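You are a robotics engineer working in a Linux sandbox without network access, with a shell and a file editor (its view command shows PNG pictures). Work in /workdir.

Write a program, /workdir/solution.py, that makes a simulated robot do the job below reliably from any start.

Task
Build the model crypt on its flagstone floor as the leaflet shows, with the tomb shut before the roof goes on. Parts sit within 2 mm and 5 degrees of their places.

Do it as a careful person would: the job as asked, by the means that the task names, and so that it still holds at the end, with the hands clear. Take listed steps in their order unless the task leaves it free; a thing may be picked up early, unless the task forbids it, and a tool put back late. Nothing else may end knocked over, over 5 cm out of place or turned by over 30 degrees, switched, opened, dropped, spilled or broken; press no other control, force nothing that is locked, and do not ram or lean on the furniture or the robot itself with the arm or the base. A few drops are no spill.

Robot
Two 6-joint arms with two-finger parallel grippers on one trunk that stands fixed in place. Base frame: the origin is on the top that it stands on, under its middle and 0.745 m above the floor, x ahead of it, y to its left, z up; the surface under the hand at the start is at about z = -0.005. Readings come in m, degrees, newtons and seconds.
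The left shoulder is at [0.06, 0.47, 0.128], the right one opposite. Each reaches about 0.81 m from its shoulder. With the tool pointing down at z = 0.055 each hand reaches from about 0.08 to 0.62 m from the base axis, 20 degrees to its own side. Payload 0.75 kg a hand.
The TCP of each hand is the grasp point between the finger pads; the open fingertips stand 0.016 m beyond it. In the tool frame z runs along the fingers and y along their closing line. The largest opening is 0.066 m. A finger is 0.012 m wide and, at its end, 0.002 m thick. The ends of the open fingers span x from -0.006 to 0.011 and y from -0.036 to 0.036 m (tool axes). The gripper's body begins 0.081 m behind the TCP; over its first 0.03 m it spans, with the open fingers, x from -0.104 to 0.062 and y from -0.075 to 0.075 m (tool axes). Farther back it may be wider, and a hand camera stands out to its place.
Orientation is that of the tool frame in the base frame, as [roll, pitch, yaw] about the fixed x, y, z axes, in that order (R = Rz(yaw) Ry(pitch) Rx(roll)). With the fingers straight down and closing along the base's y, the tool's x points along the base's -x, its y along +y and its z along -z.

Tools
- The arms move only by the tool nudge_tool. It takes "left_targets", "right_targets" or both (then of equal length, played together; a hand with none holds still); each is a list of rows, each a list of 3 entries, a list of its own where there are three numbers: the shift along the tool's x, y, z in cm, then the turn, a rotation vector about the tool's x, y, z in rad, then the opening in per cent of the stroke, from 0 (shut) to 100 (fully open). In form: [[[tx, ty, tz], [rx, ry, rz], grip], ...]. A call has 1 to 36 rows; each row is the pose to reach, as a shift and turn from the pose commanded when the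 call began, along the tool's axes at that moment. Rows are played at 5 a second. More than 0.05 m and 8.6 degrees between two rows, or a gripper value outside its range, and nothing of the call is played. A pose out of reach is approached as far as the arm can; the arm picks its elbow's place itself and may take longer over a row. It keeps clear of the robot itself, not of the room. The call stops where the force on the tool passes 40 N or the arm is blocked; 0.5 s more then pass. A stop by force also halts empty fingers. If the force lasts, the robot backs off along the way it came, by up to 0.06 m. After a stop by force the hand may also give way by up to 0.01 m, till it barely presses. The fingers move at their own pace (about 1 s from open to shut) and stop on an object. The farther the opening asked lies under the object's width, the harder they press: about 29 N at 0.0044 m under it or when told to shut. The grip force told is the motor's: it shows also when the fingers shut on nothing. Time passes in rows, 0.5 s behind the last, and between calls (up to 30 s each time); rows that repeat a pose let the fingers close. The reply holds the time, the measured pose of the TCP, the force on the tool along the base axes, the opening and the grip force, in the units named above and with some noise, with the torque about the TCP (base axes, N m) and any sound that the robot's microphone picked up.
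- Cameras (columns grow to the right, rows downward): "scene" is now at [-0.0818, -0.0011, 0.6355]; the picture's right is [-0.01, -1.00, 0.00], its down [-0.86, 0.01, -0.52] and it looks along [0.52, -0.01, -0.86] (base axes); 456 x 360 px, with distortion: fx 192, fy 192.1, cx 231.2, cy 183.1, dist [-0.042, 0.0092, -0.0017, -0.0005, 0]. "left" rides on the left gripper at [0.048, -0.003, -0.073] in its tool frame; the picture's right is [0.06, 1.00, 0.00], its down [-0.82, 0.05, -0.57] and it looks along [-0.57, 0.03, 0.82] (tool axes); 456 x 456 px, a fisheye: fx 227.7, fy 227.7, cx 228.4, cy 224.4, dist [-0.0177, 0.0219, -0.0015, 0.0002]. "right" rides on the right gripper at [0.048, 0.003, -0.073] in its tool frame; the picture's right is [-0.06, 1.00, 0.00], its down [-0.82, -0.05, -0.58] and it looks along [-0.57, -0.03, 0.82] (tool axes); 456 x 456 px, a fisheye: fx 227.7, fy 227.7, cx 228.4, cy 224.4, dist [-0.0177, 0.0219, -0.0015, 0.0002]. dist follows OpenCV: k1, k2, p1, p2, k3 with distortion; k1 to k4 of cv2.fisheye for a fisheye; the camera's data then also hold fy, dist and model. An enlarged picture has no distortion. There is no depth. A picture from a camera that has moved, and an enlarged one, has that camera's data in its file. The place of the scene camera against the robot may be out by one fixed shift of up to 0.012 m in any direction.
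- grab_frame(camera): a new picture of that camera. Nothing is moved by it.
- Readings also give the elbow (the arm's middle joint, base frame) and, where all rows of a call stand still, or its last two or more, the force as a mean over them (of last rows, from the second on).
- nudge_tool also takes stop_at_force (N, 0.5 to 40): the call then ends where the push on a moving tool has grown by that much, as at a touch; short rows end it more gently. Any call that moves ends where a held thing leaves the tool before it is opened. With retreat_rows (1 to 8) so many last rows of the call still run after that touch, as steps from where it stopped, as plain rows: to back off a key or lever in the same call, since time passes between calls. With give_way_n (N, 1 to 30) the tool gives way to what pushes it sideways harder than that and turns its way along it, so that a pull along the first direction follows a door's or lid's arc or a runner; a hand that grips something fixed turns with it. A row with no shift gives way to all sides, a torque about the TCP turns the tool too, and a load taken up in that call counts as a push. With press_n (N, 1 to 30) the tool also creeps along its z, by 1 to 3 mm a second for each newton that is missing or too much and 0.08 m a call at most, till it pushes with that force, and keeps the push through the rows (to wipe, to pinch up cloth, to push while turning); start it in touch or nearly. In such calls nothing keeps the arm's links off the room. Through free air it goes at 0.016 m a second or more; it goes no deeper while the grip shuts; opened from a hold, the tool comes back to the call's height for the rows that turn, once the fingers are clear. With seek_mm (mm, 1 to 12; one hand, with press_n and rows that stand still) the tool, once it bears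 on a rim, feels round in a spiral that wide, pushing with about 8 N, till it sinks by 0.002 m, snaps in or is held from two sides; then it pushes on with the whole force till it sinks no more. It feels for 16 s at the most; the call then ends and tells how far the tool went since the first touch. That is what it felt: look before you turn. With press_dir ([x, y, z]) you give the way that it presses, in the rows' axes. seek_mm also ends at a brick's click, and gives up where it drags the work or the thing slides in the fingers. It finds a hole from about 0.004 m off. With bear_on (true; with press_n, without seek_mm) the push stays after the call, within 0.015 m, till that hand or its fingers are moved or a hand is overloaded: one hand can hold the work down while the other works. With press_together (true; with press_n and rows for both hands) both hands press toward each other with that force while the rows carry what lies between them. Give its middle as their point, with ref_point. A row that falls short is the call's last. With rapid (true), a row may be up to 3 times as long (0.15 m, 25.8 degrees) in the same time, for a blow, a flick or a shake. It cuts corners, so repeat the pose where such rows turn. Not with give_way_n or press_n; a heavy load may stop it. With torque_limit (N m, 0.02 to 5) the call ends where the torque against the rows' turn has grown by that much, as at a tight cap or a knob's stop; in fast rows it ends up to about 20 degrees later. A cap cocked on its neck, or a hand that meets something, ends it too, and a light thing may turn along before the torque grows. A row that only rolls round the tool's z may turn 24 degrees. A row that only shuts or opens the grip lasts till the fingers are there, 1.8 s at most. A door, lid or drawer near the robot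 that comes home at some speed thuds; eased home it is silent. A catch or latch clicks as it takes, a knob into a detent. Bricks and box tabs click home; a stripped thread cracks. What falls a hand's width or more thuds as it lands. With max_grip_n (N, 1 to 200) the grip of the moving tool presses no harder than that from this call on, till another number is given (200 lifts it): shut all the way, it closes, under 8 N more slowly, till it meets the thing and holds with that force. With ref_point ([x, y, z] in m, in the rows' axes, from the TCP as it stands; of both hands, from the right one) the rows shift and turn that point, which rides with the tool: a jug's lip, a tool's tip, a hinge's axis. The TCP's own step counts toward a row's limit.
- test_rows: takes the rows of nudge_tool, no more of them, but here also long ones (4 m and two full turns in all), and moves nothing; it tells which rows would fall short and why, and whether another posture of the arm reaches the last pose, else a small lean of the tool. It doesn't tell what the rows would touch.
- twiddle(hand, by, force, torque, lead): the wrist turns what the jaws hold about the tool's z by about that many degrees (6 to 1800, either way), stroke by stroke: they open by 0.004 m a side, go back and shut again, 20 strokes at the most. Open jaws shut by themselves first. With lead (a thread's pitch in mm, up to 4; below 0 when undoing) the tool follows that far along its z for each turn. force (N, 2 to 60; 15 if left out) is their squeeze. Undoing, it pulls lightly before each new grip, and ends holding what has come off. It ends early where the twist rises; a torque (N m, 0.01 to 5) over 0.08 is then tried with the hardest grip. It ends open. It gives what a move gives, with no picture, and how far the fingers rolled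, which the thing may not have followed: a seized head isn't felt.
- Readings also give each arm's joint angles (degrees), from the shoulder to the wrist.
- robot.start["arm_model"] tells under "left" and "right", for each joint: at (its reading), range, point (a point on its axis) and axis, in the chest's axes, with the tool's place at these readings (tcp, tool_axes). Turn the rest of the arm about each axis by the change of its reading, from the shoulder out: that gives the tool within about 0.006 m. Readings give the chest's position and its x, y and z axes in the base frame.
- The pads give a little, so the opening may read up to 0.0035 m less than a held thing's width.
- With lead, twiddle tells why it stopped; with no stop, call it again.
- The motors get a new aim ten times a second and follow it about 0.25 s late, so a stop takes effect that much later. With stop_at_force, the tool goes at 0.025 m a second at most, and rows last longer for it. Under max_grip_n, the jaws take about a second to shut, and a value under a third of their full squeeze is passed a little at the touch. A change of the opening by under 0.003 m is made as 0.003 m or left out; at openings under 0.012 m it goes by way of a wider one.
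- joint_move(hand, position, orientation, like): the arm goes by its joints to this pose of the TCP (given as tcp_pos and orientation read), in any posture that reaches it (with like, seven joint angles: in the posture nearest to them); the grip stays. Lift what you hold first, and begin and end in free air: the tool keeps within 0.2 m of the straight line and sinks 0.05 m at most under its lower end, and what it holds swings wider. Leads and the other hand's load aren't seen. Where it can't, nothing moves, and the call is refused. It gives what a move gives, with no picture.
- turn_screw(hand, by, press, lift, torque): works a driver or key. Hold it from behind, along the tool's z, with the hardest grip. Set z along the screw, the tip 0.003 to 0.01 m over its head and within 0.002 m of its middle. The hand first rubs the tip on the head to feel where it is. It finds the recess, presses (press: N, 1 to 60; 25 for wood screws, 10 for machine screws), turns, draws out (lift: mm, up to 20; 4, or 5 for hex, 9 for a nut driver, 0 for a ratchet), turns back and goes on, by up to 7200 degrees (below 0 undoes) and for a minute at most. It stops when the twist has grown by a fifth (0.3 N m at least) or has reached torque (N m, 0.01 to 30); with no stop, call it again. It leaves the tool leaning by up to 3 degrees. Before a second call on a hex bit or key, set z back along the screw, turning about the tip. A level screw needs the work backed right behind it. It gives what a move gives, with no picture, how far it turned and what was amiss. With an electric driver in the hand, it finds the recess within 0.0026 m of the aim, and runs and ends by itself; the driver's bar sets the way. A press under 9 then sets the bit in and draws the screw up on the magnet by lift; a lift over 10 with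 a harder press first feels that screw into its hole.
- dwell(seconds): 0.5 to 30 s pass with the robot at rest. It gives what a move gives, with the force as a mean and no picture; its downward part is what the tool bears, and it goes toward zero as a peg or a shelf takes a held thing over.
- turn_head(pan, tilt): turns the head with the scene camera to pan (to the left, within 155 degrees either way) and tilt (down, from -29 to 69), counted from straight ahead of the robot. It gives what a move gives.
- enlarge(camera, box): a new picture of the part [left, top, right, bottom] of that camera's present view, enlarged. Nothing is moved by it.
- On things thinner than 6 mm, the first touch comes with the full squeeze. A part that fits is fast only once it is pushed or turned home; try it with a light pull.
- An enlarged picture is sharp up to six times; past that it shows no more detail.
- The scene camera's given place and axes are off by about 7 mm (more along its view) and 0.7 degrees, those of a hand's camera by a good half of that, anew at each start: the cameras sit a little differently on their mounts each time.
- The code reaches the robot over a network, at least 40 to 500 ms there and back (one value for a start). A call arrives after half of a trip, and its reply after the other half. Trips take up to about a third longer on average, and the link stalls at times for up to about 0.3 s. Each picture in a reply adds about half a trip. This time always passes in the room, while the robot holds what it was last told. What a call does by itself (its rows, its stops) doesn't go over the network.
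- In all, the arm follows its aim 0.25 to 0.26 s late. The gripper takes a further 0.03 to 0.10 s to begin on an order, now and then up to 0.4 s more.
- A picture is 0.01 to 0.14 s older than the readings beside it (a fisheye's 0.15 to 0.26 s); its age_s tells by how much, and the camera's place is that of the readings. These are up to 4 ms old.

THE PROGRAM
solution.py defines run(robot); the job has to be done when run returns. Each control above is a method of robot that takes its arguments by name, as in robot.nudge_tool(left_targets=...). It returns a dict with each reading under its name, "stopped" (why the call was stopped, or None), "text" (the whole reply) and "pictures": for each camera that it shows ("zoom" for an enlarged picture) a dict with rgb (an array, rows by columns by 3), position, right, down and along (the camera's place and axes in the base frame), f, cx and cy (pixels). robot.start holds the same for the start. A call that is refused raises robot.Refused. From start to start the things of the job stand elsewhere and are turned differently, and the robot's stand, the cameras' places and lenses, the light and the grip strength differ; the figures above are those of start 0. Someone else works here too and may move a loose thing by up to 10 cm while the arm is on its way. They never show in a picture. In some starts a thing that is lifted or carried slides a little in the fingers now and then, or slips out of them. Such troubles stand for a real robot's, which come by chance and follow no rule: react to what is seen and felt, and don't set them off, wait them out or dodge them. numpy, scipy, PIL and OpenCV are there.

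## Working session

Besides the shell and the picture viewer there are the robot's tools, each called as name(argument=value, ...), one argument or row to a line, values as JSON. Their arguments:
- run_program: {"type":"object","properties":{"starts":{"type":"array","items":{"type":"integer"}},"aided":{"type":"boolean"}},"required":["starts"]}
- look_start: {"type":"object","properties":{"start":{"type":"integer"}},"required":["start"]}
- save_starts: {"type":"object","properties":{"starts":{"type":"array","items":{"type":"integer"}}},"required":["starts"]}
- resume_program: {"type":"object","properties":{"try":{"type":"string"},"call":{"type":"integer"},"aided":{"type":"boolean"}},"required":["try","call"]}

Start 0 reads:
clock: 0.0
left_tcp_pos: [0.3496, 0.0415, 0.215]
left_orientation: [178.9, -0.8, 179.6]
left_ft_force: [0.6, -1.2, -0.3]
left_torque: [0.04, 0.0, -0.01]
left_gripper_width: 0.0659
left_gripper_force: 0.0
left_joint angles: [55.9, 39.5, 0.0, 32.4, 0.1, 109.5, 55.5]
left_elbow: [0.1932, 0.274, 0.322]
right_tcp_pos: [0.3595, -0.2109, 0.2162]
right_orientation: [-179.2, -1.0, -179.6]
right_ft_force: [-0.5, 0.9, -0.4]
right_torque: [0.0, -0.02, -0.01]
right_gripper_width: 0.0659
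right_gripper_force: 0.1
right_joint angles: [40.9, 8.0, 0.0, 82.2, 0.1, 91.2, 40.4]
right_elbow: [0.1358, -0.404, 0.4171]
chest position: [0.0002, -0.0, 0.1279]
chest axes: [[1.0, 0.0002, 0.0], [-0.0002, 1.0, 0.0], [0.0, 0.0, 1.0]]
head pan, tilt: [-0.8, 59.0]
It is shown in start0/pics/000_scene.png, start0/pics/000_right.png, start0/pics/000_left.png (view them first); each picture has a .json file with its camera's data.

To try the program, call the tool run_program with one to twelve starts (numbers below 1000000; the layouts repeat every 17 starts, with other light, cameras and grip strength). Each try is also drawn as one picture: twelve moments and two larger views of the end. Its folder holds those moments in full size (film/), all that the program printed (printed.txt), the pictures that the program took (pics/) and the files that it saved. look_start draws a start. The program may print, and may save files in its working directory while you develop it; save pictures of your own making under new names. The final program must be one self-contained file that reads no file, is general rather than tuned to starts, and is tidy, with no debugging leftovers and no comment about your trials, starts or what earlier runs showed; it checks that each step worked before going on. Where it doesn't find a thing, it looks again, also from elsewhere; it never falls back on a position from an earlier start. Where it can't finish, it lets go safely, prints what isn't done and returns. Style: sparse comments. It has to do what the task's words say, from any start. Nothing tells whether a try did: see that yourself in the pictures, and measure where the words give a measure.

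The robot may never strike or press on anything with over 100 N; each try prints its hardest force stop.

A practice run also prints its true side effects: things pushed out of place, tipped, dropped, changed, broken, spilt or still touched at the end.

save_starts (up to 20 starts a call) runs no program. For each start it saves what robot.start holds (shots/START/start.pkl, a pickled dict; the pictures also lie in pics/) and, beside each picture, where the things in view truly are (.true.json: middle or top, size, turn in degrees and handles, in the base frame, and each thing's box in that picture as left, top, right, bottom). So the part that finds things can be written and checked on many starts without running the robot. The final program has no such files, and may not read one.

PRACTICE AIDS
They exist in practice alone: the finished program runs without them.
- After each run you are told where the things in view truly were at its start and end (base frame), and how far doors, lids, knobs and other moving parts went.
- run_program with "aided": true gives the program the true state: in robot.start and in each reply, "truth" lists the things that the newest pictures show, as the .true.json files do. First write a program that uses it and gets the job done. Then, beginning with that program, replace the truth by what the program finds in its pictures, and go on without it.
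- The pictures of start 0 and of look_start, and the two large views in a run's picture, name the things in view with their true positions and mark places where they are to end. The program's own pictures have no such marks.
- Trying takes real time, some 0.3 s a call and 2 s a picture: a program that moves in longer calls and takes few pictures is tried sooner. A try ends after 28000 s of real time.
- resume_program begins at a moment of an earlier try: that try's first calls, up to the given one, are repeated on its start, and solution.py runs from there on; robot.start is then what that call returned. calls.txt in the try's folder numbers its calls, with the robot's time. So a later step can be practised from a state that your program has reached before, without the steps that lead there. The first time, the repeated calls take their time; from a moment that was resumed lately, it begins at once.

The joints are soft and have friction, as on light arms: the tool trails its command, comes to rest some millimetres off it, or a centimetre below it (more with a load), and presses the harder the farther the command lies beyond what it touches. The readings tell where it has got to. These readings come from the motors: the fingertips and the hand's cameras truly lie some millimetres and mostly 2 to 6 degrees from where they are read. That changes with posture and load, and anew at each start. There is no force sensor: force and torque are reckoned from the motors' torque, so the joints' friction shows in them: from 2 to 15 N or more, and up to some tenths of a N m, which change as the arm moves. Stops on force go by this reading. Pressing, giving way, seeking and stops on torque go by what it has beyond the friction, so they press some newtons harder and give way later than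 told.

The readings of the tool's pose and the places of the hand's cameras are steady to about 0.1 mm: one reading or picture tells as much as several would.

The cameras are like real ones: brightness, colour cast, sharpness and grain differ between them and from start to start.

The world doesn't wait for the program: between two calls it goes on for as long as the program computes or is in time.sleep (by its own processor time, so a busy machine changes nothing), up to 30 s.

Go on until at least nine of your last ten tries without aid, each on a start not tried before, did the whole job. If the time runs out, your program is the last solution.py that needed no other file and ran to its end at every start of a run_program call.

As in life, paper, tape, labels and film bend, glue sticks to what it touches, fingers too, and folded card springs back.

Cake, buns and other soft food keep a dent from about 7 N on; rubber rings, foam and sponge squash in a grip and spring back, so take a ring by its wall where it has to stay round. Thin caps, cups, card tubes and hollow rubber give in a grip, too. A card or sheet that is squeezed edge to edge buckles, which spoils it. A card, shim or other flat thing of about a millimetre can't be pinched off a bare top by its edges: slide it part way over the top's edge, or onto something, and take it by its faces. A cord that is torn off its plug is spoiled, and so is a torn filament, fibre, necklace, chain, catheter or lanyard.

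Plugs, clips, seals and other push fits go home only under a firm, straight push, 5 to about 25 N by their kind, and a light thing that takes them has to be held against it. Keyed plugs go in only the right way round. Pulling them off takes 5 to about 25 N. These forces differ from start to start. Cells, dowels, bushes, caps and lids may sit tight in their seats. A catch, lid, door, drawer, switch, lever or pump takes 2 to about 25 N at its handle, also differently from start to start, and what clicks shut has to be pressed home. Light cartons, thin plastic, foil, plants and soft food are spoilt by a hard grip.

```bash
cd /workdir; ls -laR . | head -50; cat start0/pics/*.json; nproc; free -g; python3 -c "import cv2, scipy, numpy; print(cv2.__version__, scipy.__version__, numpy.__version__)"
```

```text
.:
total 16
drwxr-xr-x  4 agent agent 4096 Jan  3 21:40 .
drwxr-xr-x 22 root  root  4096 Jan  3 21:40 ..
drwxr-xr-x  2 agent agent 4096 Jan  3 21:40 pics
drwxr-xr-x  3 agent agent 4096 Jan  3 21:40 start0

./pics:
total 8
drwxr-xr-x 2 agent agent 4096 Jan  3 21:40 .
drwxr-xr-x 4 agent agent 4096 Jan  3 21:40 ..

./start0:
total 12
drwxr-xr-x 3 agent agent 4096 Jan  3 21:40 .
drwxr-xr-x 4 agent agent 4096 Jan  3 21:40 ..
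drwxr-xr-x 2 agent agent 4096 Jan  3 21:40 pics

./start0/pics:
total 884
drwxr-xr-x 2 agent agent   4096 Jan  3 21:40 .
drwxr-xr-x 3 agent agent   4096 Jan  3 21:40 ..
-rw-r--r-- 1 agent agent    274 Jan  1  1970 000_left.json
-rw-r--r-- 1 agent agent 294204 Jan  1  1970 000_left.png
-rw-r--r-- 1 agent agent    277 Jan  1  1970 000_right.json
-rw-r--r-- 1 agent agent 309561 Jan  1  1970 000_right.png
-rw-r--r-- 1 agent agent    279 Jan  1  1970 000_scene.json
-rw-r--r-- 1 agent agent 277179 Jan  1  1970 000_scene.png
{"position": [0.3025, 0.038, 0.2885], "right": [-0.0524, 0.9984, 0.0208], "down": [0.8265, 0.0316, 0.5621], "along": [0.5605, 0.0466, -0.8268], "f": 227.7, "cx": 228.4, "cy": 224.4, "fy": 227.7, "dist": [-0.0177, 0.0219, -0.0015, 0.0002], "model": "fisheye", "age_s": 0.197}{"position": [0.3131, -0.2066, 0.2899], "right": [0.0539, 0.9985, -0.0144], "down": [0.828, -0.0367, 0.5596], "along": [0.5582, -0.0422, -0.8287], "f": 227.7, "cx": 228.4, "cy": 224.4, "fy": 227.7, "dist": [-0.0177, 0.0219, -0.0015, 0.0002], "model": "fisheye", "age_s": 0.213}{"position": [-0.0818, -0.0011, 0.6355], "right": [-0.0139, -0.9999, 0.0], "down": [-0.857, 0.0119, -0.5152], "along": [0.5152, -0.0071, -0.8571], "f": 192.0, "cx": 231.2, "cy": 183.1, "fy": 192.1, "dist": [-0.042, 0.0092, -0.0017, -0.0005, 0], "model": "radial", "age_s": 0.046}2
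               total        used        free      shared  buff/cache   available
Mem:               3           0           3           0           0           3
Swap:              0           0           0
4.12.0 1.16.1 2.3.5
```

View /workdir/start0/pics/000_scene.png

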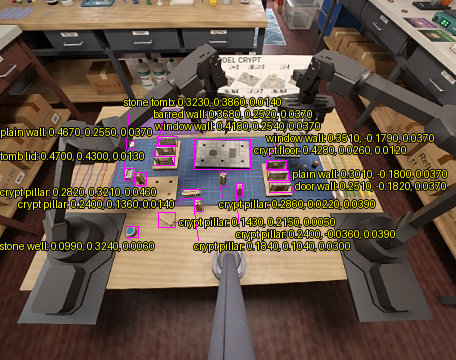

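View /workdir/start0/pics/000_right.png

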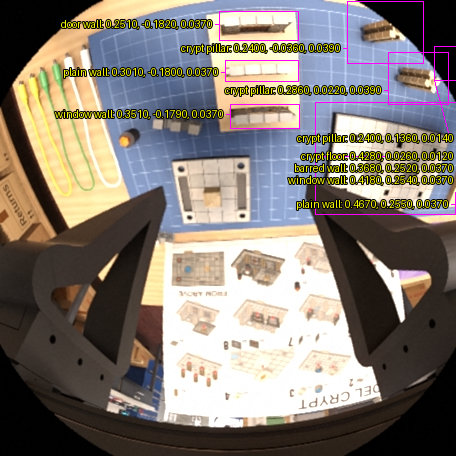

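View /workdir/start0/pics/000_left.png

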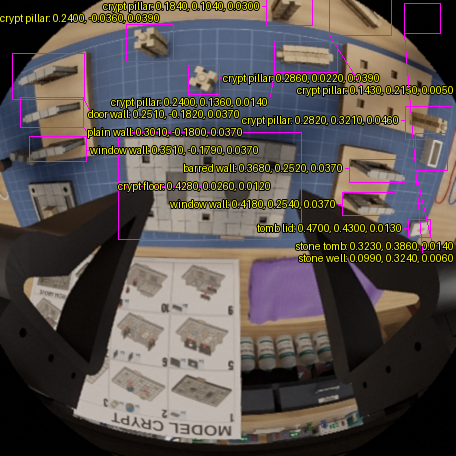

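save_starts(
  starts=[0,1,2,3,4,5,6,7,8,9,10,11,12,13,14,15,16],
)

```text
shots/0: start.pkl, pics/000_scene.true.json, pics/000_right.true.json, pics/000_left.true.json
shots/1: start.pkl, pics/000_scene.true.json, pics/000_right.true.json, pics/000_left.true.json
shots/2: start.pkl, pics/000_scene.true.json, pics/000_right.true.json, pics/000_left.true.json
shots/3: start.pkl, pics/000_scene.true.json, pics/000_right.true.json, pics/000_left.true.json
shots/4: start.pkl, pics/000_scene.true.json, pics/000_right.true.json, pics/000_left.true.json
shots/5: start.pkl, pics/000_scene.true.json, pics/000_right.true.json, pics/000_left.true.json
shots/6: start.pkl, pics/000_scene.true.json, pics/000_right.true.json, pics/000_left.true.json
shots/7: start.pkl, pics/000_scene.true.json, pics/000_right.true.json, pics/000_left.true.json
shots/8: start.pkl, pics/000_scene.true.json, pics/000_right.true.json, pics/000_left.true.json
shots/9: start.pkl, pics/000_scene.true.json, pics/000_right.true.json, pics/000_left.true.json
shots/10: start.pkl, pics/000_scene.true.json, pics/000_right.true.json, pics/000_left.true.json
shots/11: start.pkl, pics/000_scene.true.json, pics/000_right.true.json, pics/000_left.true.json
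shots/12: start.pkl, pics/000_scene.true.json, pics/000_right.true.json, pics/000_left.true.json
shots/13: start.pkl, pics/000_scene.true.json, pics/000_right.true.json, pics/000_left.true.json
shots/14: start.pkl, pics/000_scene.true.json, pics/000_right.true.json, pics/000_left.true.json
shots/15: start.pkl, pics/000_scene.true.json, pics/000_right.true.json, pics/000_left.true.json
shots/16: start.pkl, pics/000_scene.true.json, pics/000_right.true.json, pics/000_left.true.json
```

look_start(
  start=1,
)

```text
clock: 0.0
left_tcp_pos: [0.3385, 0.0968, 0.2136]
left_orientation: [178.9, -0.9, 179.5]
left_ft_force: [0.3, -0.1, -0.8]
left_torque: [0.01, 0.0, -0.01]
left_gripper_width: 0.0659
left_gripper_force: 0.1
left_joint angles: [53.2, 23.1, 0.0, 60.7, 0.0, 97.6, 52.7]
left_elbow: [0.1631, 0.3319, 0.3811]
right_tcp_pos: [0.3307, -0.2555, 0.2719]
right_orientation: [-179.3, -0.9, -179.8]
right_ft_force: [-0.2, -0.5, -0.6]
right_torque: [0.02, 0.01, 0.0]
right_gripper_width: 0.0659
right_gripper_force: 0.1
right_joint angles: [38.4, -1.3, 0.0, 83.2, 0.0, 99.4, 38.1]
right_elbow: [0.1009, -0.437, 0.4289]
chest position: [0.0, 0.0001, 0.1281]
chest axes: [[1.0, 0.0, 0.0], [0.0, 1.0, 0.0], [0.0, 0.0, 1.0]]
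head pan, tilt: [3.1, 54.1]
pictures: runs/002_start1/pics/000_scene.png, runs/002_start1/pics/000_right.png, runs/002_start1/pics/000_left.png
```

```bash
cd /workdir; cat shots/0/pics/000_scene.true.json; echo; python3 -c "
import pickle
s=pickle.load(open('shots/0/start.pkl','rb'))
for k,v in s.items():
    if k=='pictures':
        for c,p in v.items(): print(c,{a:(b if a!='rgb' else b.shape) for a,b in p.items()})
    else: print(k,':',v)
"
```

```text
{"time_s": 0.0, "things": [{"name": "crypt floor", "centre": [0.428, 0.026, 0.012], "size": [0.22, 0.15, 0.016], "yaw": 89.0, "tilt": 0, "foot_top_z": [0.004, 0.02], "box": [194, 139, 250, 169]}, {"name": "crypt pillar", "centre": [0.286, 0.022, 0.039], "size": [0.02, 0.02, 0.07], "yaw": 66.0, "tilt": 0, "foot_top_z": [0.004, 0.074], "box": [219, 172, 227, 186]}, {"name": "crypt pillar", "centre": [0.143, 0.215, 0.005], "size": [0.02, 0.02, 0.07], "yaw": -32.0, "tilt": 90, "foot_top_z": [-0.005, 0.015], "box": [158, 212, 175, 227]}, {"name": "crypt pillar", "centre": [0.24, -0.036, 0.039], "size": [0.02, 0.02, 0.07], "yaw": -88.0, "tilt": 0, "foot_top_z": [0.004, 0.074], "box": [236, 183, 242, 196]}, {"name": "crypt pillar", "centre": [0.282, 0.321, 0.046], "size": [0.02, 0.02, 0.07], "yaw": -88.0, "tilt": 0, "foot_top_z": [0.011, 0.081], "box": [134, 172, 146, 185]}, {"name": "crypt pillar", "centre": [0.24, 0.136, 0.014], "size": [0.02, 0.02, 0.07], "yaw": 36.0, "tilt": 90, "foot_top_z": [0.004, 0.024], "box": [181, 189, 201, 198]}, {"name": "crypt pillar", "centre": [0.184, 0.104, 0.03], "size": [0.02, 0.02, 0.07], "yaw": 97.0, "tilt": 0, "foot_top_z": [-0.005, 0.065], "box": [194, 199, 203, 211]}, {"name": "plain wall", "centre": [0.467, 0.255, 0.037], "size": [0.067, 0.01, 0.054], "yaw": -88.0, "tilt": 0, "foot_top_z":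 [0.01, 0.064], "box": [158, 136, 177, 146]}, {"name": "window wall", "centre": [0.351, -0.179, 0.037], "size": [0.067, 0.01, 0.054], "yaw": -88.0, "tilt": 0, "foot_top_z": [0.01, 0.064], "box": [266, 160, 286, 169]}, {"name": "window wall", "centre": [0.418, 0.254, 0.037], "size": [0.067, 0.01, 0.054], "yaw": -88.0, "tilt": 0, "foot_top_z": [0.01, 0.064], "box": [155, 145, 175, 156]}, {"name": "plain wall", "centre": [0.301, -0.18, 0.037], "size": [0.067, 0.01, 0.054], "yaw": -88.0, "tilt": 0, "foot_top_z": [0.01, 0.064], "box": [267, 170, 288, 180]}, {"name": "barred wall", "centre": [0.368, 0.252, 0.037], "size": [0.067, 0.01, 0.054], "yaw": -88.0, "tilt": 0, "foot_top_z": [0.01, 0.064], "box": [153, 156, 174, 165]}, {"name": "door wall", "centre": [0.251, -0.182, 0.037], "size": [0.067, 0.01, 0.054], "yaw": -88.0, "tilt": 0, "foot_top_z": [0.01, 0.064], "box": [269, 182, 291, 192]}, {"name": "stone tomb", "centre": [0.323, 0.386, 0.014], "size": [0.026, 0.046, 0.02], "yaw": -88.0, "tilt": 0, "foot_top_z": [0.004, 0.024], "box": [124, 168, 135, 180]}, {"name": "tomb lid", "centre": [0.47, 0.43, 0.013], "size": [0.028, 0.048, 0.019], "yaw": -170.0, "tilt": 0, "foot_top_z": [0.004, 0.023], "box": [129, 141, 135, 148]}, {"name": "stone well", "centre": [0.099, 0.324, 0.006], "size": [0.032, 0.032, 0.022], "yaw": 124.0, "tilt": 0, "foot_top_z": [-0.005, 0.017], "box": [125, 226, 138, 237]}]}
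stopped : None
text : clock: 0.0
left_tcp_pos: [0.3496, 0.0415, 0.215]
left_orientation: [178.9, -0.8, 179.6]
left_ft_force: [0.6, -1.2, -0.3]
left_torque: [0.04, 0.0, -0.01]
left_gripper_width: 0.0659
left_gripper_force: 0.0
left_joint angles: [55.9, 39.5, 0.0, 32.4, 0.1, 109.5, 55.5]
left_elbow: [0.1932, 0.274, 0.322]
right_tcp_pos: [0.3595, -0.2109, 0.2162]
right_orientation: [-179.2, -1.0, -179.6]
right_ft_force: [-0.5, 0.9, -0.4]
right_torque: [0.0, -0.02, -0.01]
right_gripper_width: 0.0659
right_gripper_force: 0.1
right_joint angles: [40.9, 8.0, 0.0, 82.2, 0.1, 91.2, 40.4]
right_elbow: [0.1358, -0.404, 0.4171]
chest position: [0.0002, -0.0, 0.1279]
chest axes: [[1.0, 0.0002, 0.0], [-0.0002, 1.0, 0.0], [0.0, 0.0, 1.0]]
head pan, tilt: [-0.8, 59.0]
clock : 0.0
left_tcp_pos : [0.3496, 0.0415, 0.215]
left_orientation : [178.9, -0.8, 179.6]
left_ft_force : [0.6, -1.2, -0.3]
left_torque : [0.04, 0.0, -0.01]
left_gripper_width : 0.0659
left_gripper_force : 0.0
left_joint angles : [55.9, 39.5, 0.0, 32.4, 0.1, 109.5, 55.5]
left_elbow : [0.1932, 0.274, 0.322]
right_tcp_pos : [0.3595, -0.2109, 0.2162]
right_orientation : [-179.2, -1.0, -179.6]
right_ft_force : [-0.5, 0.9, -0.4]
right_torque : [0.0, -0.02, -0.01]
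right_gripper_width : 0.0659
right_gripper_force : 0.1
right_joint angles : [40.9, 8.0, 0.0, 82.2, 0.1, 91.2, 40.4]
right_elbow : [0.1358, -0.404, 0.4171]
chest position : [0.0002, -0.0, 0.1279]
chest axes : [[1.0, 0.0002, 0.0], [-0.0002, 1.0, 0.0], [0.0, 0.0, 1.0]]
head pan, tilt : [-0.8, 59.0]
scene {'position': array([-0.0818, -0.0011,  0.6355]), 'right': array([-0.0139, -0.9999,  0.    ]), 'down': array([-0.857 ,  0.0119, -0.5152]), 'along': array([ 0.5152, -0.0071, -0.8571]), 'f': 192.0, 'cx': 231.2, 'cy': 183.1, 'fy': 192.1, 'dist': array([-0.042 ,  0.0092, -0.0017, -0.0005,  0.    ]), 'model': 'radial', 'age_s': 0.046, 'rgb': (360, 456, 3)}
right {'position': array([ 0.3131, -0.2066,  0.2899]), 'right': array([ 0.0539,  0.9985, -0.0144]), 'down': array([ 0.828 , -0.0367,  0.5596]), 'along': array([ 0.5582, -0.0422, -0.8287]), 'f': 227.7, 'cx': 228.4, 'cy': 224.4, 'fy': 227.7, 'dist': array([-0.0177,  0.0219, -0.0015,  0.0002]), 'model': 'fisheye', 'age_s': 0.213, 'rgb': (456, 456, 3)}
left {'position': array([0.3025, 0.038 , 0.2885]), 'right': array([-0.0524,  0.9984,  0.0208]), 'down': array([0.8265, 0.0316, 0.5621]), 'along': array([ 0.5605,  0.0466, -0.8268]), 'f': 227.7, 'cx': 228.4, 'cy': 224.4, 'fy': 227.7, 'dist': array([-0.0177,  0.0219, -0.0015,  0.0002]), 'model': 'fisheye', 'age_s': 0.197, 'rgb': (456, 456, 3)}
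arm_model : {'left': {'at': [55.9, 39.51, 0.0, 32.39, 0.11, 109.5, 55.52], 'range': [[-175.0, 175.0], [-104.0, 70.0], [0.0, 0.0], [2.0, 178.0], [-175.0, 175.0], [-105.0, 126.0], [-175.0, 175.0]], 'point': [[0.06, 0.47, -0.048], [0.06, 0.47, 0.0], [0.06, 0.47, 0.0], [0.1928, 0.2739, 0.1936], [0.2994, 0.1165, 0.2557], [0.3527, 0.0378, 0.2868], [0.3511, 0.0398, 0.1821]], 'axis': [[0.0, 0.0, -1.0], [0.828, 0.5607, 0.0], [0.0, 0.0, 0.0], [0.828, 0.5607, 0.0], [-0.5329, 0.7871, -0.3106], [0.8284, 0.5602, -0.0018], [0.0152, -0.0193, 0.9997]], 'slides': [False, False, False, False, False, False, False], 'tcp': [0.3497, 0.0416, 0.0871], 'tool_axes': [[-0.9999, 0.0064, 0.0145], [0.0066, 0.9998, 0.0192], [-0.0144, 0.0193, -0.9997]]}, 'right': {'at': [40.85, 7.98, 0.0, 82.17, 0.05, 91.17, 40.43], 'range': [[-175.0, 175.0], [-104.0, 70.0], [0.0, 0.0], [2.0, 178.0], [-175.0, 175.0], [-105.0, 126.0], [-175.0, 175.0]], 'point': [[0.06, -0.47, -0.048], [0.06, -0.47, 0.0], [0.06, -0.47, 0.0], [0.1361, -0.4042, 0.2889], [0.2874, -0.2734, 0.2884], [0.363, -0.208, 0.2881], [0.3611, -0.2095, 0.1834]], 'axis': [[0.0, 0.0, 1.0], [-0.6541, 0.7564, 0.0], [0.0, 0.0, 0.0], [-0.6541, 0.7564, 0.0], [0.7564, 0.6541, -0.0025], [-0.6541, 0.7564, 0.0009], [-0.018, -0.0143, -0.9997]], 'slides': [False, False, False, False, False, False, False], 'tcp': [0.3595, -0.2108, 0.0884], 'tool_axes': [[-0.9998, -0.0065, 0.0173], [-0.0067, 0.9999, -0.0142], [-0.0172, -0.0143, -0.9998]]}}
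```

View /workdir/runs/002_start1/pics/000_scene.png

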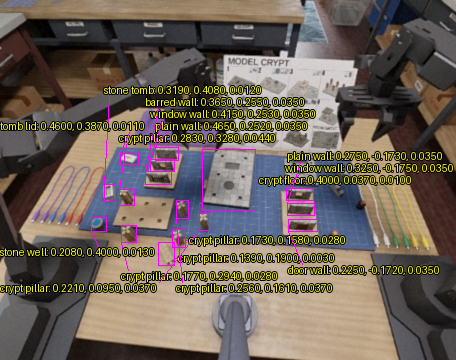

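```bash
cd /workdir; python3 -c "
import json,pickle
for i in range(17):
    s=pickle.load(open(f'shots/{i}/start.pkl','rb'))
    print('==',i,s['left_tcp_pos'],s['right_tcp_pos'],s['head pan, tilt'],s['pictures']['scene']['position'])
    seen={}
    for c in ['scene','left','right']:
        for t in json.load(open(f'shots/{i}/pics/000_{c}.true.json'))['things']:
            seen[(t['name'],tuple(t['centre']))]=t
    print('  '+'; '.join('%s %s y%d%s z%s'%(t['name'].replace('crypt ','').replace(' wall','W').replace('stone ',''),t['centre'][:2],t['yaw'],' T%d'%t['tilt'] if t['tilt'] else '',int(1000*t['foot_top_z'][0])) for t in seen.values()))
"
python3 -c "
import pickle,numpy as np,cv2
ims=[pickle.load(open(f'/workdir/shots/{i}/start.pkl','rb'))['pictures']['scene']['rgb'] for i in range(17)]
for k in range(2):
    sub=[cv2.resize(im[30:290,50:400],None,fx=1.8,fy=1.8,interpolation=cv2.INTER_CUBIC) for im in ims[k*9:k*9+9]]
    while len(sub)<9: sub.append(sub[0]*0)
    cv2.imwrite(f'/workdir/pics/all{k}.png',np.vstack([np.hstack(sub[r*3:r*3+3]) for r in range(3)])[...,::-1])
"
```

```text
== 0 [0.3496, 0.0415, 0.215] [0.3595, -0.2109, 0.2162] [-0.8, 59.0] [-0.0818 -0.0011  0.6355]
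  floor [0.428, 0.026] y89 z4; pillar [0.286, 0.022] y66 z4; pillar [0.143, 0.215] y-32 T90 z-5; pillar [0.24, -0.036] y-88 z4; pillar [0.282, 0.321] y-88 z11; pillar [0.24, 0.136] y36 T90 z4; pillar [0.184, 0.104] y97 z-5; plainW [0.467, 0.255] y-88 z10; windowW [0.351, -0.179] y-88 z10; windowW [0.418, 0.254] y-88 z10; plainW [0.301, -0.18] y-88 z10; barredW [0.368, 0.252] y-88 z10; doorW [0.251, -0.182] y-88 z10; tomb [0.323, 0.386] y-88 z4; tomb lid [0.47, 0.43] y-170 z4; well [0.099, 0.324] y124 z-5
== 1 [0.3385, 0.0968, 0.2136] [0.3307, -0.2555, 0.2719] [3.1, 54.1] [-0.0752  0.0045  0.6425]
  floor [0.4, 0.037] y175 z2; pillar [0.173, 0.158] y29 z-7; pillar [0.177, 0.294] y-71 z-7; pillar [0.139, 0.19] y-53 T90 z-7; pillar [0.283, 0.328] y-91 z9; pillar [0.256, 0.161] y33 z2; pillar [0.221, 0.095] y101 z2; plainW [0.465, 0.252] y-91 z8; windowW [0.325, -0.175] y-91 z8; windowW [0.415, 0.253] y-91 z8; plainW [0.275, -0.173] y-91 z8; barredW [0.365, 0.255] y-91 z8; doorW [0.225, -0.172] y-91 z8; tomb [0.319, 0.408] y-68 z2; tomb lid [0.46, 0.387] y-15 z2; well [0.208, 0.4] y-24 z2
== 2 [0.3492, 0.0471, 0.2178] [0.3318, -0.2545, 0.2831] [2.3, 54.4] [-0.0756  0.0034  0.642 ]
  floor [0.414, -0.023] y-8 z6; pillar [0.139, 0.236] y-72 T90 z-3; pillar [0.199, 0.13] y177 z6; pillar [0.301, 0.094] y-28 z6; pillar [0.213, 0.045] y-125 z6; pillar [0.322, 0.113] y-109 T90 z6; pillar [0.239, 0.147] y-15 z6; plainW [0.464, 0.241] y-85 z12; windowW [0.374, -0.199] y-85 z12; windowW [0.414, 0.236] y-85 z12; plainW [0.324, -0.204] y-85 z12; barredW [0.364, 0.231] y-85 z12; doorW [0.274, -0.209] y-85 z12; tomb [0.312, 0.362] y-85 z6; tomb lid [0.412, 0.373] y-37 z6; well [0.093, 0.272] y106 z-3
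== 3 [0.2872, 0.0218, 0.2361] [0.3587, -0.3979, 0.2797] [-1.2, 62.2] [-0.0865 -0.0015  0.6312]
  floor [0.438, -0.018] y-85 z3; pillar [0.283, -0.037] y-118 z3; pillar [0.277, -0.13] y-135 z3; pillar [0.32, -0.129] y108 z3; pillar [0.151, -0.066] y-66 T90 z-6; pillar [0.236, 0.116] y105 z3; pillar [0.316, 0.017] y-157 z3; plainW [0.463, 0.203] y-86 z9; windowW [0.365, -0.235] y-86 z9; windowW [0.414, 0.2] y-86 z9; plainW [0.315, -0.239] y-86 z9; barredW [0.364, 0.196] y-86 z9; doorW [0.265, -0.242] y-86 z9; tomb [0.303, 0.374] y-94 z3; tomb lid [0.334, 0.311] y157 z3; well [0.14, 0.356] y67 z-6
== 4 [0.2873, -0.0069, 0.2132] [0.3223, -0.3056, 0.2764] [-1.5, 60.8] [-0.0845 -0.002   0.633 ]
  floor [0.407, 0.009] y-99 z2; pillar [0.179, 0.167] y-97 z-7; pillar [0.144, 0.237] y-112 T90 z-7; pillar [0.225, -0.026] y-155 z2; pillar [0.152, 0.104] y64 T90 z-7; pillar [0.246, 0.001] y62 T90 z2; pillar [0.214, 0.091] y-14 T90 z2; plainW [0.47, 0.22] y-86 z8; windowW [0.368, -0.217] y-86 z8; windowW [0.42, 0.217] y-86 z8; plainW [0.318, -0.22] y-86 z8; barredW [0.37, 0.214] y-86 z8; doorW [0.268, -0.224] y-86 z8; tomb [0.322, 0.371] y-3 z2; tomb lid [0.417, 0.325] y-19 z2; well [0.046, 0.26] y-21 z-7
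== 5 [0.2865, 0.0112, 0.2111] [0.3172, -0.2734, 0.2977] [-0.7, 60.5] [-0.084  -0.0009  0.6334]
  floor [0.406, -0.001] y-94 z0; pillar [0.24, 0.271] y-91 z7; pillar [0.206, 0.062] y-177 z0; pillar [0.23, 0.121] y-7 z0; pillar [0.141, 0.236] y80 T90 z-9; pillar [0.296, 0.121] y-138 z0; pillar [0.277, 0.068] y-173 z0; plainW [0.476, 0.197] y-91 z6; windowW [0.342, -0.232] y-91 z6; windowW [0.426, 0.197] y-91 z6; plainW [0.292, -0.232] y-91 z6; barredW [0.376, 0.198] y-91 z6; doorW [0.242, -0.231] y-91 z6; tomb [0.338, 0.333] y-91 z0; tomb lid [0.443, 0.363] y-48 z0; well [0.269, 0.382] y175 z0
== 6 [0.3496, 0.0421, 0.2166] [0.343, -0.2384, 0.2554] [-5.8, 60.7] [-0.0847 -0.0076  0.6331]
  floor [0.335, -0.003] y-88 z7; pillar [0.29, 0.14] y-105 z7; pillar [0.233, 0.129] y-73 z7; pillar [0.228, -0.045] y-143 z7; pillar [0.157, 0.238] y49 T90 z-2; pillar [0.226, 0.042] y-40 z7; pillar [0.143, -0.142] y-80 T90 z-2; plainW [0.468, 0.216] y-88 z13; windowW [0.351, -0.217] y-88 z13; windowW [0.418, 0.215] y-88 z13; plainW [0.301, -0.219] y-88 z13; barredW [0.368, 0.213] y-88 z13; doorW [0.251, -0.22] y-88 z13; tomb [0.321, 0.378] y121 z7; tomb lid [0.51, 0.338] y158 z7; well [0.149, 0.015] y-48 z-2
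== 7 [0.3502, 0.0367, 0.2186] [0.3182, -0.2713, 0.2883] [2.9, 56.2] [-0.078   0.0042  0.6394]
  floor [0.308, -0.03] y170 z8; pillar [0.151, 0.105] y146 z-1; pillar [0.118, 0.21] y4 T90 z-1; pillar [0.175, 0.152] y-43 z8; pillar [0.11, 0.247] y-117 T90 z-1; pillar [0.108, 0.019] y-118 T90 z-1; pillar [0.226, 0.104] y-115 z8; plainW [0.445, 0.245] y-91 z14; windowW [0.306, -0.182] y-91 z14; windowW [0.396, 0.246] y-91 z14; plainW [0.256, -0.181] y-91 z14; barredW [0.346, 0.247] y-91 z14; doorW [0.206, -0.18] y-91 z14; tomb [0.316, 0.411] y152 z8; tomb lid [0.45, 0.44] y-42 z8; well [0.071, 0.325] y159 z-1
== 8 [0.3486, 0.0473, 0.2145] [0.2916, -0.2013, 0.2858] [12.5, 55.3] [-0.0787  0.0181  0.6406]
  floor [0.341, 0.055] y-86 z4; pillar [0.171, 0.318] y116 z-5; pillar [0.209, 0.093] y87 z4; pillar [0.23, 0.231] y-86 z11; pillar [0.25, 0.157] y-170 T90 z4; pillar [0.146, 0.201] y90 T90 z-5; pillar [0.178, 0.158] y70 z-5; plainW [0.464, 0.28] y-86 z10; windowW [0.367, -0.158] y-86 z10; windowW [0.414, 0.277] y-86 z10; plainW [0.317, -0.162] y-86 z10; barredW [0.364, 0.273] y-86 z10; doorW [0.267, -0.166] y-86 z10; tomb [0.301, 0.411] y-55 z4; tomb lid [0.44, 0.415] y-156 z4; well [0.184, 0.448] y-3 z4
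== 9 [0.2868, 0.013, 0.2096] [0.3212, -0.2681, 0.2937] [2.4, 67.0] [-0.094   0.0028  0.6254]
  floor [0.32, 0.026] y-93 z-1; pillar [0.148, 0.129] y-122 T90 z-10; pillar [0.2, 0.278] y-95 z-1; pillar [0.204, -0.061] y-156 z-1; pillar [0.287, 0.173] y179 z-1; pillar [0.291, 0.263] y-93 z6; pillar [0.173, 0.165] y106 z-10; plainW [0.472, 0.233] y-93 z5; windowW [0.318, -0.189] y-93 z5; windowW [0.422, 0.236] y-93 z5; plainW [0.269, -0.186] y-93 z5; barredW [0.372, 0.239] y-93 z5; doorW [0.219, -0.183] y-93 z5; tomb [0.325, 0.414] y-77 z-1; tomb lid [0.438, 0.34] y111 z-1; well [0.245, 0.424] y108 z-1
== 10 [0.2868, 0.0208, 0.2136] [0.2932, -0.2992, 0.3078] [-8.4, 62.6] [-0.088  -0.0107  0.6306]
  floor [0.373, 0.018] y170 z2; pillar [0.142, 0.128] y-172 T90 z-7; pillar [0.197, -0.06] y163 z2; pillar [0.202, -0.004] y129 z2; pillar [0.115, 0.076] y3 T90 z-7; pillar [0.121, 0.206] y-82 T90 z-7; pillar [0.136, 0.177] y174 T90 z-7; plainW [0.455, 0.194] y-89 z8; windowW [0.332, -0.238] y-89 z8; windowW [0.405, 0.193] y-89 z8; plainW [0.282, -0.239] y-89 z8; barredW [0.355, 0.192] y-89 z8; doorW [0.232, -0.24] y-89 z8; tomb [0.312, 0.326] y-89 z2; tomb lid [0.426, 0.32] y-143 z2; well [0.05, 0.274] y-98 z-7
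== 11 [0.3513, 0.0303, 0.2131] [0.3862, -0.2421, 0.215] [4.7, 51.9] [-0.0726  0.0072  0.6458]
  floor [0.342, 0.019] y-87 z3; pillar [0.125, 0.254] y84 T90 z-6; pillar [0.148, 0.163] y-104 T90 z-6; pillar [0.233, 0.04] y-9 z3; pillar [0.193, 0.275] y174 z3; pillar [0.209, 0.096] y-100 z3; pillar [0.213, -0.006] y34 z3; plainW [0.469, 0.242] y-87 z9; windowW [0.365, -0.195] y-87 z9; windowW [0.419, 0.239] y-87 z9; plainW [0.315, -0.198] y-87 z9; barredW [0.369, 0.236] y-87 z9; doorW [0.265, -0.201] y-87 z9; tomb [0.337, 0.341] y-153 z3; tomb lid [0.389, 0.411] y87 z3; well [0.05, 0.316] y99 z-6
== 12 [0.2783, 0.0796, 0.2753] [0.2905, -0.2022, 0.3076] [6.0, 58.7] [-0.0818  0.0083  0.6358]
  floor [0.401, 0.102] y176 z5; pillar [0.214, 0.237] y-87 z-4; pillar [0.247, 0.067] y32 z5; pillar [0.202, 0.097] y-78 z-4; pillar [0.336, 0.338] y-96 z12; pillar [0.183, 0.342] y124 T90 z-4; pillar [0.169, 0.195] y126 T90 z-4; plainW [0.51, 0.248] y-96 z11; windowW [0.338, -0.167] y-96 z11; windowW [0.461, 0.253] y-96 z11; plainW [0.288, -0.162] y-96 z11; barredW [0.411, 0.258] y-96 z11; doorW [0.238, -0.157] y-96 z11; tomb [0.365, 0.4] y153 z5; tomb lid [0.554, 0.336] y24 z5; well [0.136, 0.32] y175 z-4
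== 13 [0.3942, 0.4678, 0.2015] [0.315, -0.3673, 0.3043] [-11.1, 57.0] [-0.0806 -0.0156  0.6382]
  floor [0.315, -0.089] y-6 z1; pillar [0.213, 0.229] y-90 z8; pillar [0.121, -0.029] y-162 T90 z-8; pillar [0.193, 0.085] y-106 z1; pillar [0.157, 0.128] y132 z-8; pillar [0.168, 0.177] y0 T60 z-12; pillar [0.267, 0.125] y-90 z8; plainW [0.45, 0.156] y-90 z7; windowW [0.318, -0.273] y-90 z7; windowW [0.4, 0.156] y-90 z7; plainW [0.268, -0.273] y-90 z7; barredW [0.35, 0.157] y-90 z7; doorW [0.218, -0.273] y-90 z7; tomb [0.305, 0.302] y-128 z1; tomb lid [0.474, 0.337] y-44 z1; well [0.117, 0.231] y-96 z-8
== 14 [0.3937, 0.4679, 0.2014] [0.3073, -0.3691, 0.3266] [1.6, 62.6] [-0.0872  0.0021  0.6307]
  floor [0.427, 0.025] y-174 z2; pillar [0.151, 0.138] y-23 T90 z-7; pillar [0.223, 0.002] y-154 T90 z2; pillar [0.351, 0.251] y0 T58 z-2; pillar [0.227, 0.038] y73 z2; pillar [0.291, -0.006] y-170 T90 z2; pillar [0.284, 0.098] y43 T90 z2; plainW [0.479, 0.206] y-90 z8; windowW [0.35, -0.224] y-90 z8; windowW [0.429, 0.206] y-90 z8; plainW [0.3, -0.224] y-90 z8; barredW [0.379, 0.206] y-90 z8; doorW [0.25, -0.224] y-90 z8; tomb [0.326, 0.366] y70 z2; tomb lid [0.45, 0.359] y138 z2; well [0.127, 0.306] y-144 z-7
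== 15 [0.3943, 0.4718, 0.2017] [0.394, -0.4698, 0.2016] [-11.8, 56.7] [-0.0802 -0.0166  0.6387]
  floor [0.333, -0.102] y-8 z6; pillar [0.136, 0.103] y146 T90 z-3; pillar [0.267, 0.014] y-95 z6; pillar [0.132, 0.054] y-44 T90 z-3; pillar [0.194, -0.005] y-104 z6; pillar [0.165, 0.16] y77 z-3; pillar [0.132, -0.163] y115 T90 z-3; plainW [0.46, 0.138] y-92 z12; windowW [0.314, -0.287] y-92 z12; windowW [0.41, 0.14] y-92 z12; plainW [0.264, -0.286] y-92 z12; barredW [0.36, 0.141] y-92 z12; doorW [0.214, -0.284] y-92 z12; tomb [0.325, 0.278] y-92 z6; tomb lid [0.396, 0.239] y-165 z6; well [0.196, 0.316] y-19 z6
== 16 [0.2873, 0.0035, 0.2158] [0.4218, -0.3617, 0.2185] [-6.2, 55.3] [-0.0772 -0.009   0.6407]
  floor [0.393, -0.037] y-90 z5; pillar [0.22, 0.018] y-50 z5; pillar [0.199, -0.048] y-170 z5; pillar [0.124, 0.039] y71 T90 z-4; pillar [0.26, 0.248] y-87 z12; pillar [0.213, 0.1] y-154 z5; pillar [0.275, 0.05] y74 z5; plainW [0.446, 0.185] y-87 z11; windowW [0.337, -0.25] y-87 z11; windowW [0.396, 0.183] y-87 z11; plainW [0.287, -0.253] y-87 z11; barredW [0.346, 0.18] y-87 z11; doorW [0.237, -0.255] y-87 z11; tomb [0.3, 0.313] y-87 z5; tomb lid [0.401, 0.319] y150 z5; well [0.117, 0.149] y171 z-4
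```

View /workdir/pics/all0.png

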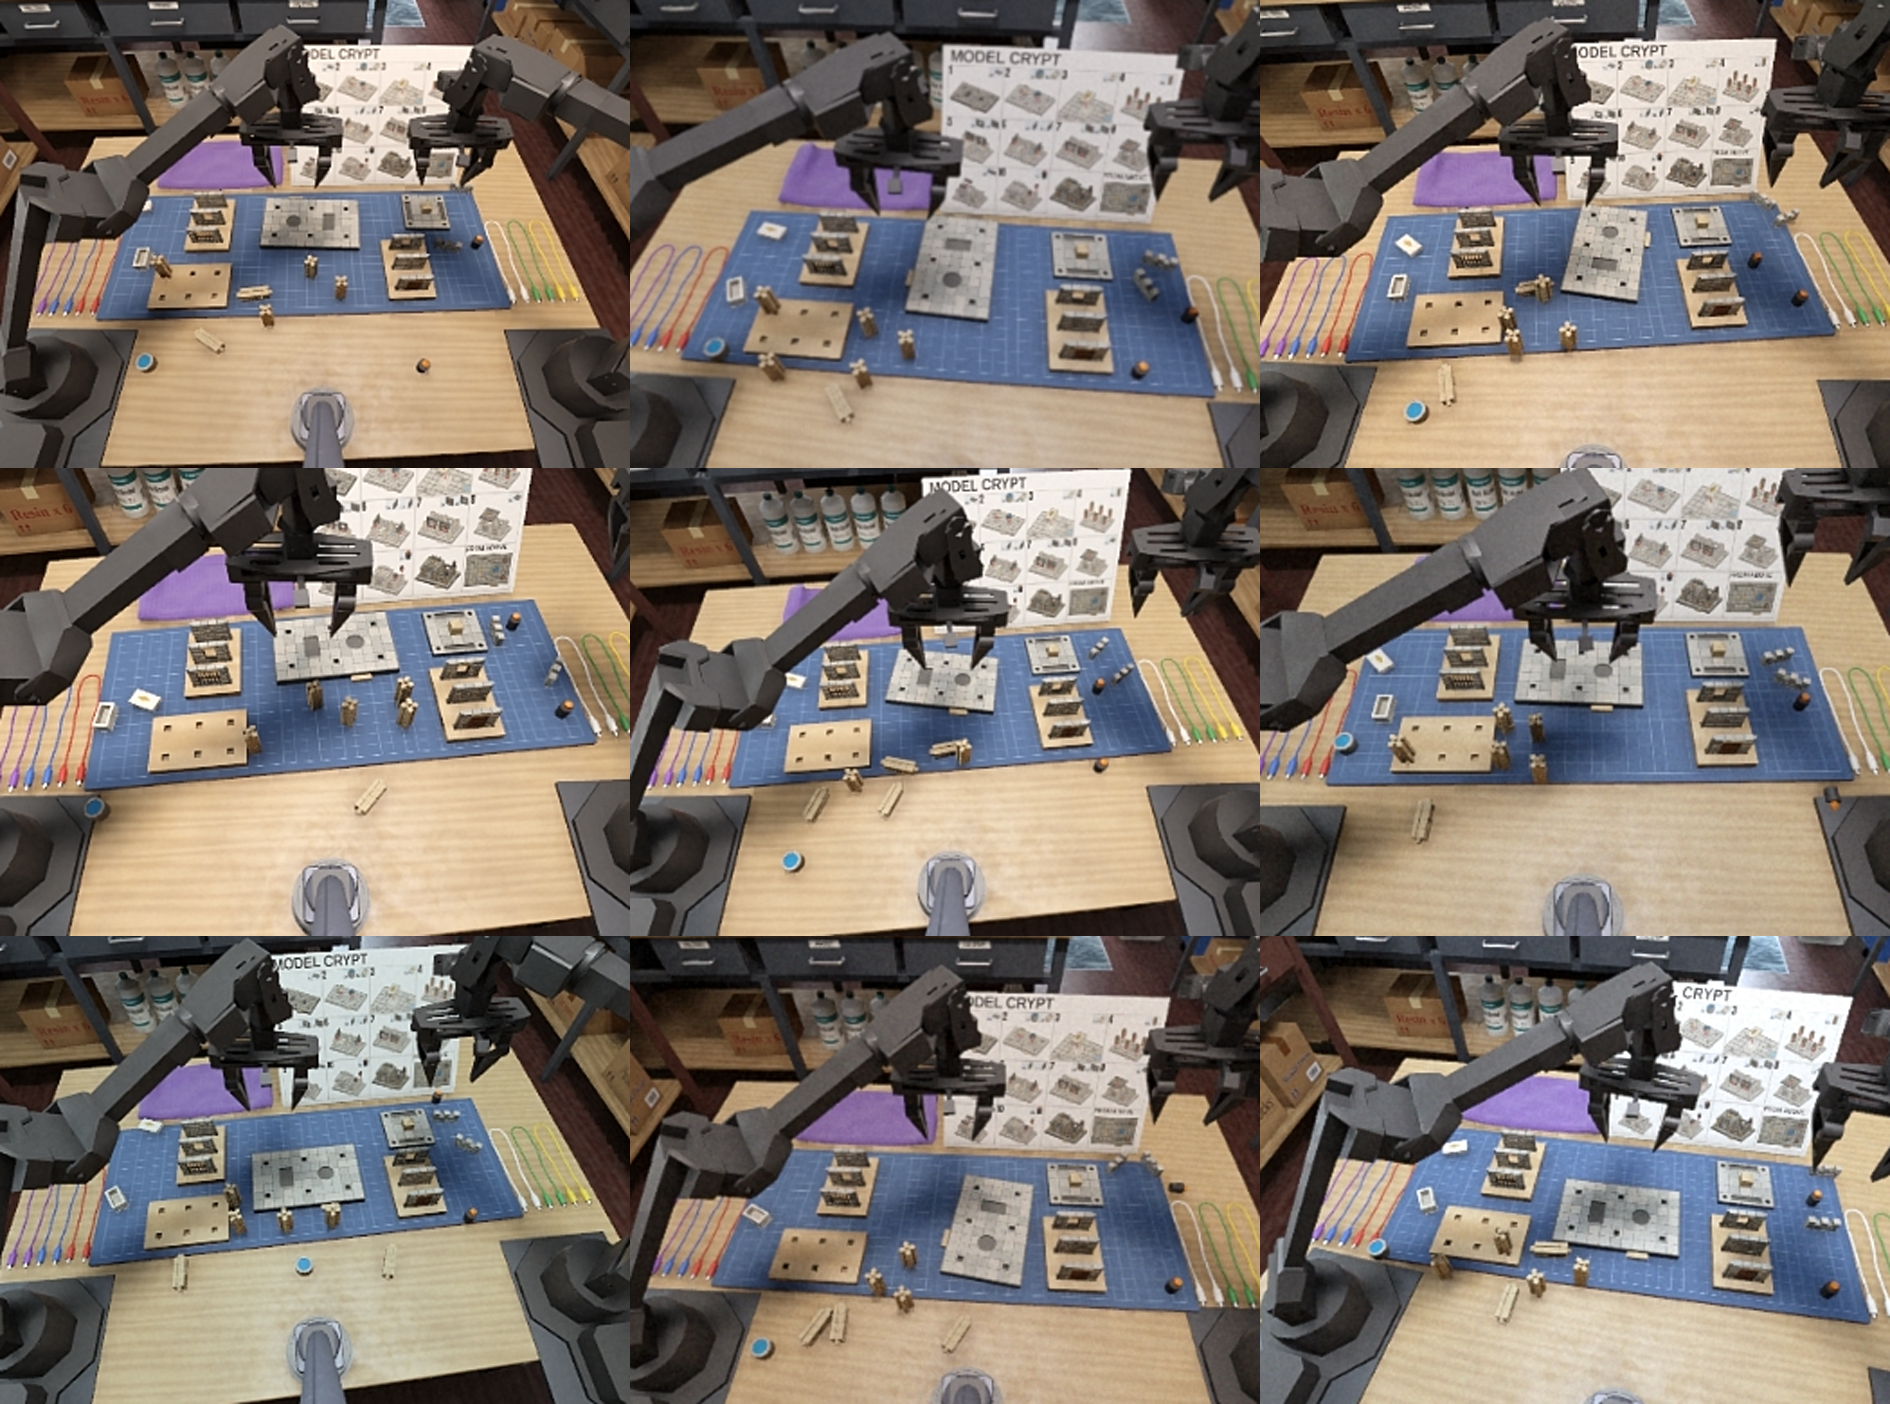

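```bash
cd /workdir; cat > solution.py <<'E'
import numpy as np, pickle
def run(robot):
    r=robot.turn_head(pan=-8,tilt=45)
    print(r['text'])
    p=robot.grab_frame(camera='scene')
    print(p['text'])
    out=[p['pictures']['scene']]
    c=out[0]
    def px(P):
        d=np.array(P)-c['position']
        return np.array([c['cx']+c['f']*d@c['right']/(d@c['along']),c['cy']+c['f']*d@c['down']/(d@c['along'])])
    def zoom(u,v,w,h):
        r=robot.enlarge(camera='scene',box=[int(u-w/2),int(v-h/2),int(u+w/2),int(v+h/2)])
        print(r['text'], {k:(v if k!='rgb' else v.shape) for k,v in r['pictures']['zoom'].items()})
        print(r.get('truth'))
        out.append(r['pictures']['zoom'])
    u,v=px([0.6,-0.2,0.13])
    zoom(u,v,152,120)
    for du in (-25,25):
        for dv in (-20,20):
            zoom(u+du,v+dv,76,60)
    pickle.dump(out,open('o.pkl','wb'))
E
```

```text
(no output)
```

run_program(
  starts=[15],
  aided=true,
)

```text
start 15: the program ran to its end; ended at 3 s after 7 calls; force stops 0; side effects: none; picture: runs/003_start15/film.png
truly, at the start (base frame, m): crypt floor middle [0.333, -0.102, 0.014], turned -8.0 degrees; crypt pillar middle [0.136, 0.103, 0.007], turned 146.0 degrees; crypt pillar middle [0.267, 0.014, 0.041], turned -95.0 degrees; crypt pillar middle [0.132, 0.054, 0.007], turned -44.0 degrees; crypt pillar middle [0.194, -0.005, 0.041], turned -104.0 degrees; crypt pillar middle [0.165, 0.16, 0.032], turned 77.0 degrees; crypt pillar middle [0.132, -0.163, 0.007], turned 115.0 degrees; plain wall middle [0.46, 0.138, 0.039], turned -92.0 degrees; window wall middle [0.314, -0.287, 0.039], turned -92.0 degrees; window wall middle [0.41, 0.14, 0.039], turned -92.0 degrees; plain wall middle [0.264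, -0.286, 0.039], turned -92.0 degrees; barred wall middle [0.36, 0.141, 0.039], turned -92.0 degrees; door wall middle [0.214, -0.284, 0.039], turned -92.0 degrees; stone tomb middle [0.325, 0.278, 0.016], turned -92.0 degrees; tomb lid middle [0.396, 0.239, 0.016], turned -165.0 degrees; stone well middle [0.196, 0.316, 0.017], turned -19.0 degrees
truly, at the end (base frame, m): crypt floor middle [0.333, -0.102, 0.014], turned -8.0 degrees; crypt pillar middle [0.136, 0.103, 0.007], turned 146.0 degrees; crypt pillar middle [0.267, 0.014, 0.041], turned -95.0 degrees; crypt pillar middle [0.132, 0.054, 0.007], turned -44.0 degrees; crypt pillar middle [0.194, -0.005, 0.041], turned -104.0 degrees; crypt pillar middle [0.165, 0.16, 0.032], turned 77.0 degrees; crypt pillar middle [0.132, -0.163, 0.007], turned 115.0 degrees; plain wall middle [0.46, 0.138, 0.039], turned -92.0 degrees; window wall middle [0.314, -0.287, 0.039], turned -92.0 degrees; window wall middle [0.41, 0.14, 0.039], turned -92.0 degrees; plain wall middle [0.264, -0.286, 0.039], turned -92.0 degrees; barred wall middle [0.36, 0.141, 0.039], turned -92.0 degrees; door wall middle [0.214, -0.284, 0.039], turned -92.0 degrees; stone tomb middle [0.325, 0.278, 0.016], turned -92.0 degrees; tomb lid middle [0.396, 0.239, 0.016], turned -165.0 degrees; stone well middle [0.196, 0.316, 0.017], turned -19.0 degrees
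68]), 'right': array([-0.1387, -0.9903,  0.    ]), 'down': array([-0.7001,  0.098 , -0.7073]), 'along': array([ 0.7004, -0.0981, -0.7069]), 'f': 1248.6, 'cx': -52.4, 'cy': 227.7, 'age_s': 0.027, 'rgb': (360, 456, 3)}
[{'name': 'crypt floor', 'centre': [0.333, -0.102, 0.014], 'size': [0.22, 0.15, 0.016], 'yaw': -8.0, 'tilt': 0, 'foot_top_z': [0.006, 0.022]}, {'name': 'crypt pillar', 'centre': [0.136, 0.103, 0.007], 'size': [0.02, 0.02, 0.07], 'yaw': 146.0, 'tilt': 90, 'foot_top_z': [-0.003, 0.017]}, {'name': 'crypt pillar', 'centre': [0.267, 0.014, 0.041], 'size': [0.02, 0.02, 0.07], 'yaw': -95.0, 'tilt': 0, 'foot_top_z': [0.006, 0.077]}, {'name': 'crypt pillar', 'centre': [0.132, 0.054, 0.007], 'size': [0.02, 0.02, 0.07], 'yaw': -44.0, 'tilt': 90, 'foot_top_z': [-0.003, 0.017]}, {'name': 'crypt pillar', 'centre': [0.194, -0.005, 0.041], 'size': [0.02, 0.02, 0.07], 'yaw': -104.0, 'tilt': 0, 'foot_top_z': [0.006, 0.077]}, {'name': 'crypt pillar', 'centre': [0.165, 0.16, 0.032], 'size': [0.02, 0.02, 0.07], 'yaw': 77.0, 'tilt': 0, 'foot_top_z': [-0.003, 0.068]}, {'name': 'crypt pillar', 'centre': [0.132, -0.163, 0.007], 'size': [0.02, 0.02, 0.07], 'yaw': 115.0, 'tilt': 90, 'foot_top_z': [-0.003, 0.017]}, {'name': 'plain wall', 'centre': [0.46, 0.138, 0.039], 'size': [0.067, 0.01, 0.054], 'yaw': -92.0, 'tilt': 0, 'foot_top_z': [0.012, 0.066]}, {'name': 'window wall', 'centre': [0.314, -0.287, 0.039], 'size': [0.067, 0.01, 0.054], 'yaw': -92.0, 'tilt': 0, 'foot_top_z': [0.012, 0.066]}, {'name': 'window wall', 'centre': [0.41, 0.14, 0.039], 'size': [0.067, 0.01, 0.054], 'yaw': -92.0, 'tilt': 0, 'foot_top_z': [0.012, 0.066]}, {'name': 'plain wall', 'centre': [0.264, -0.286, 0.039], 'size': [0.067, 0.01, 0.054], 'yaw': -92.0, 'tilt': 0, 'foot_top_z': [0.012, 0.066]}, {'name': 'barred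 wall', 'centre': [0.36, 0.141, 0.039], 'size': [0.067, 0.01, 0.054], 'yaw': -92.0, 'tilt': 0, 'foot_top_z': [0.012, 0.066]}, {'name': 'door wall', 'centre': [0.214, -0.284, 0.039], 'size': [0.067, 0.01, 0.054], 'yaw': -92.0, 'tilt': 0, 'foot_top_z': [0.012, 0.066]}, {'name': 'stone tomb', 'centre': [0.325, 0.278, 0.016], 'size': [0.026, 0.046, 0.02], 'yaw': -92.0, 'tilt': 0, 'foot_top_z': [0.006, 0.026]}, {'name': 'tomb lid', 'centre': [0.396, 0.239, 0.016], 'size': [0.028, 0.048, 0.019], 'yaw': -165.0, 'tilt': 0, 'foot_top_z': [0.006, 0.025]}, {'name': 'stone well', 'centre': [0.196, 0.316, 0.017], 'size': [0.032, 0.032, 0.022], 'yaw': -19.0, 'tilt': 0, 'foot_top_z': [0.006, 0.028]}]
```

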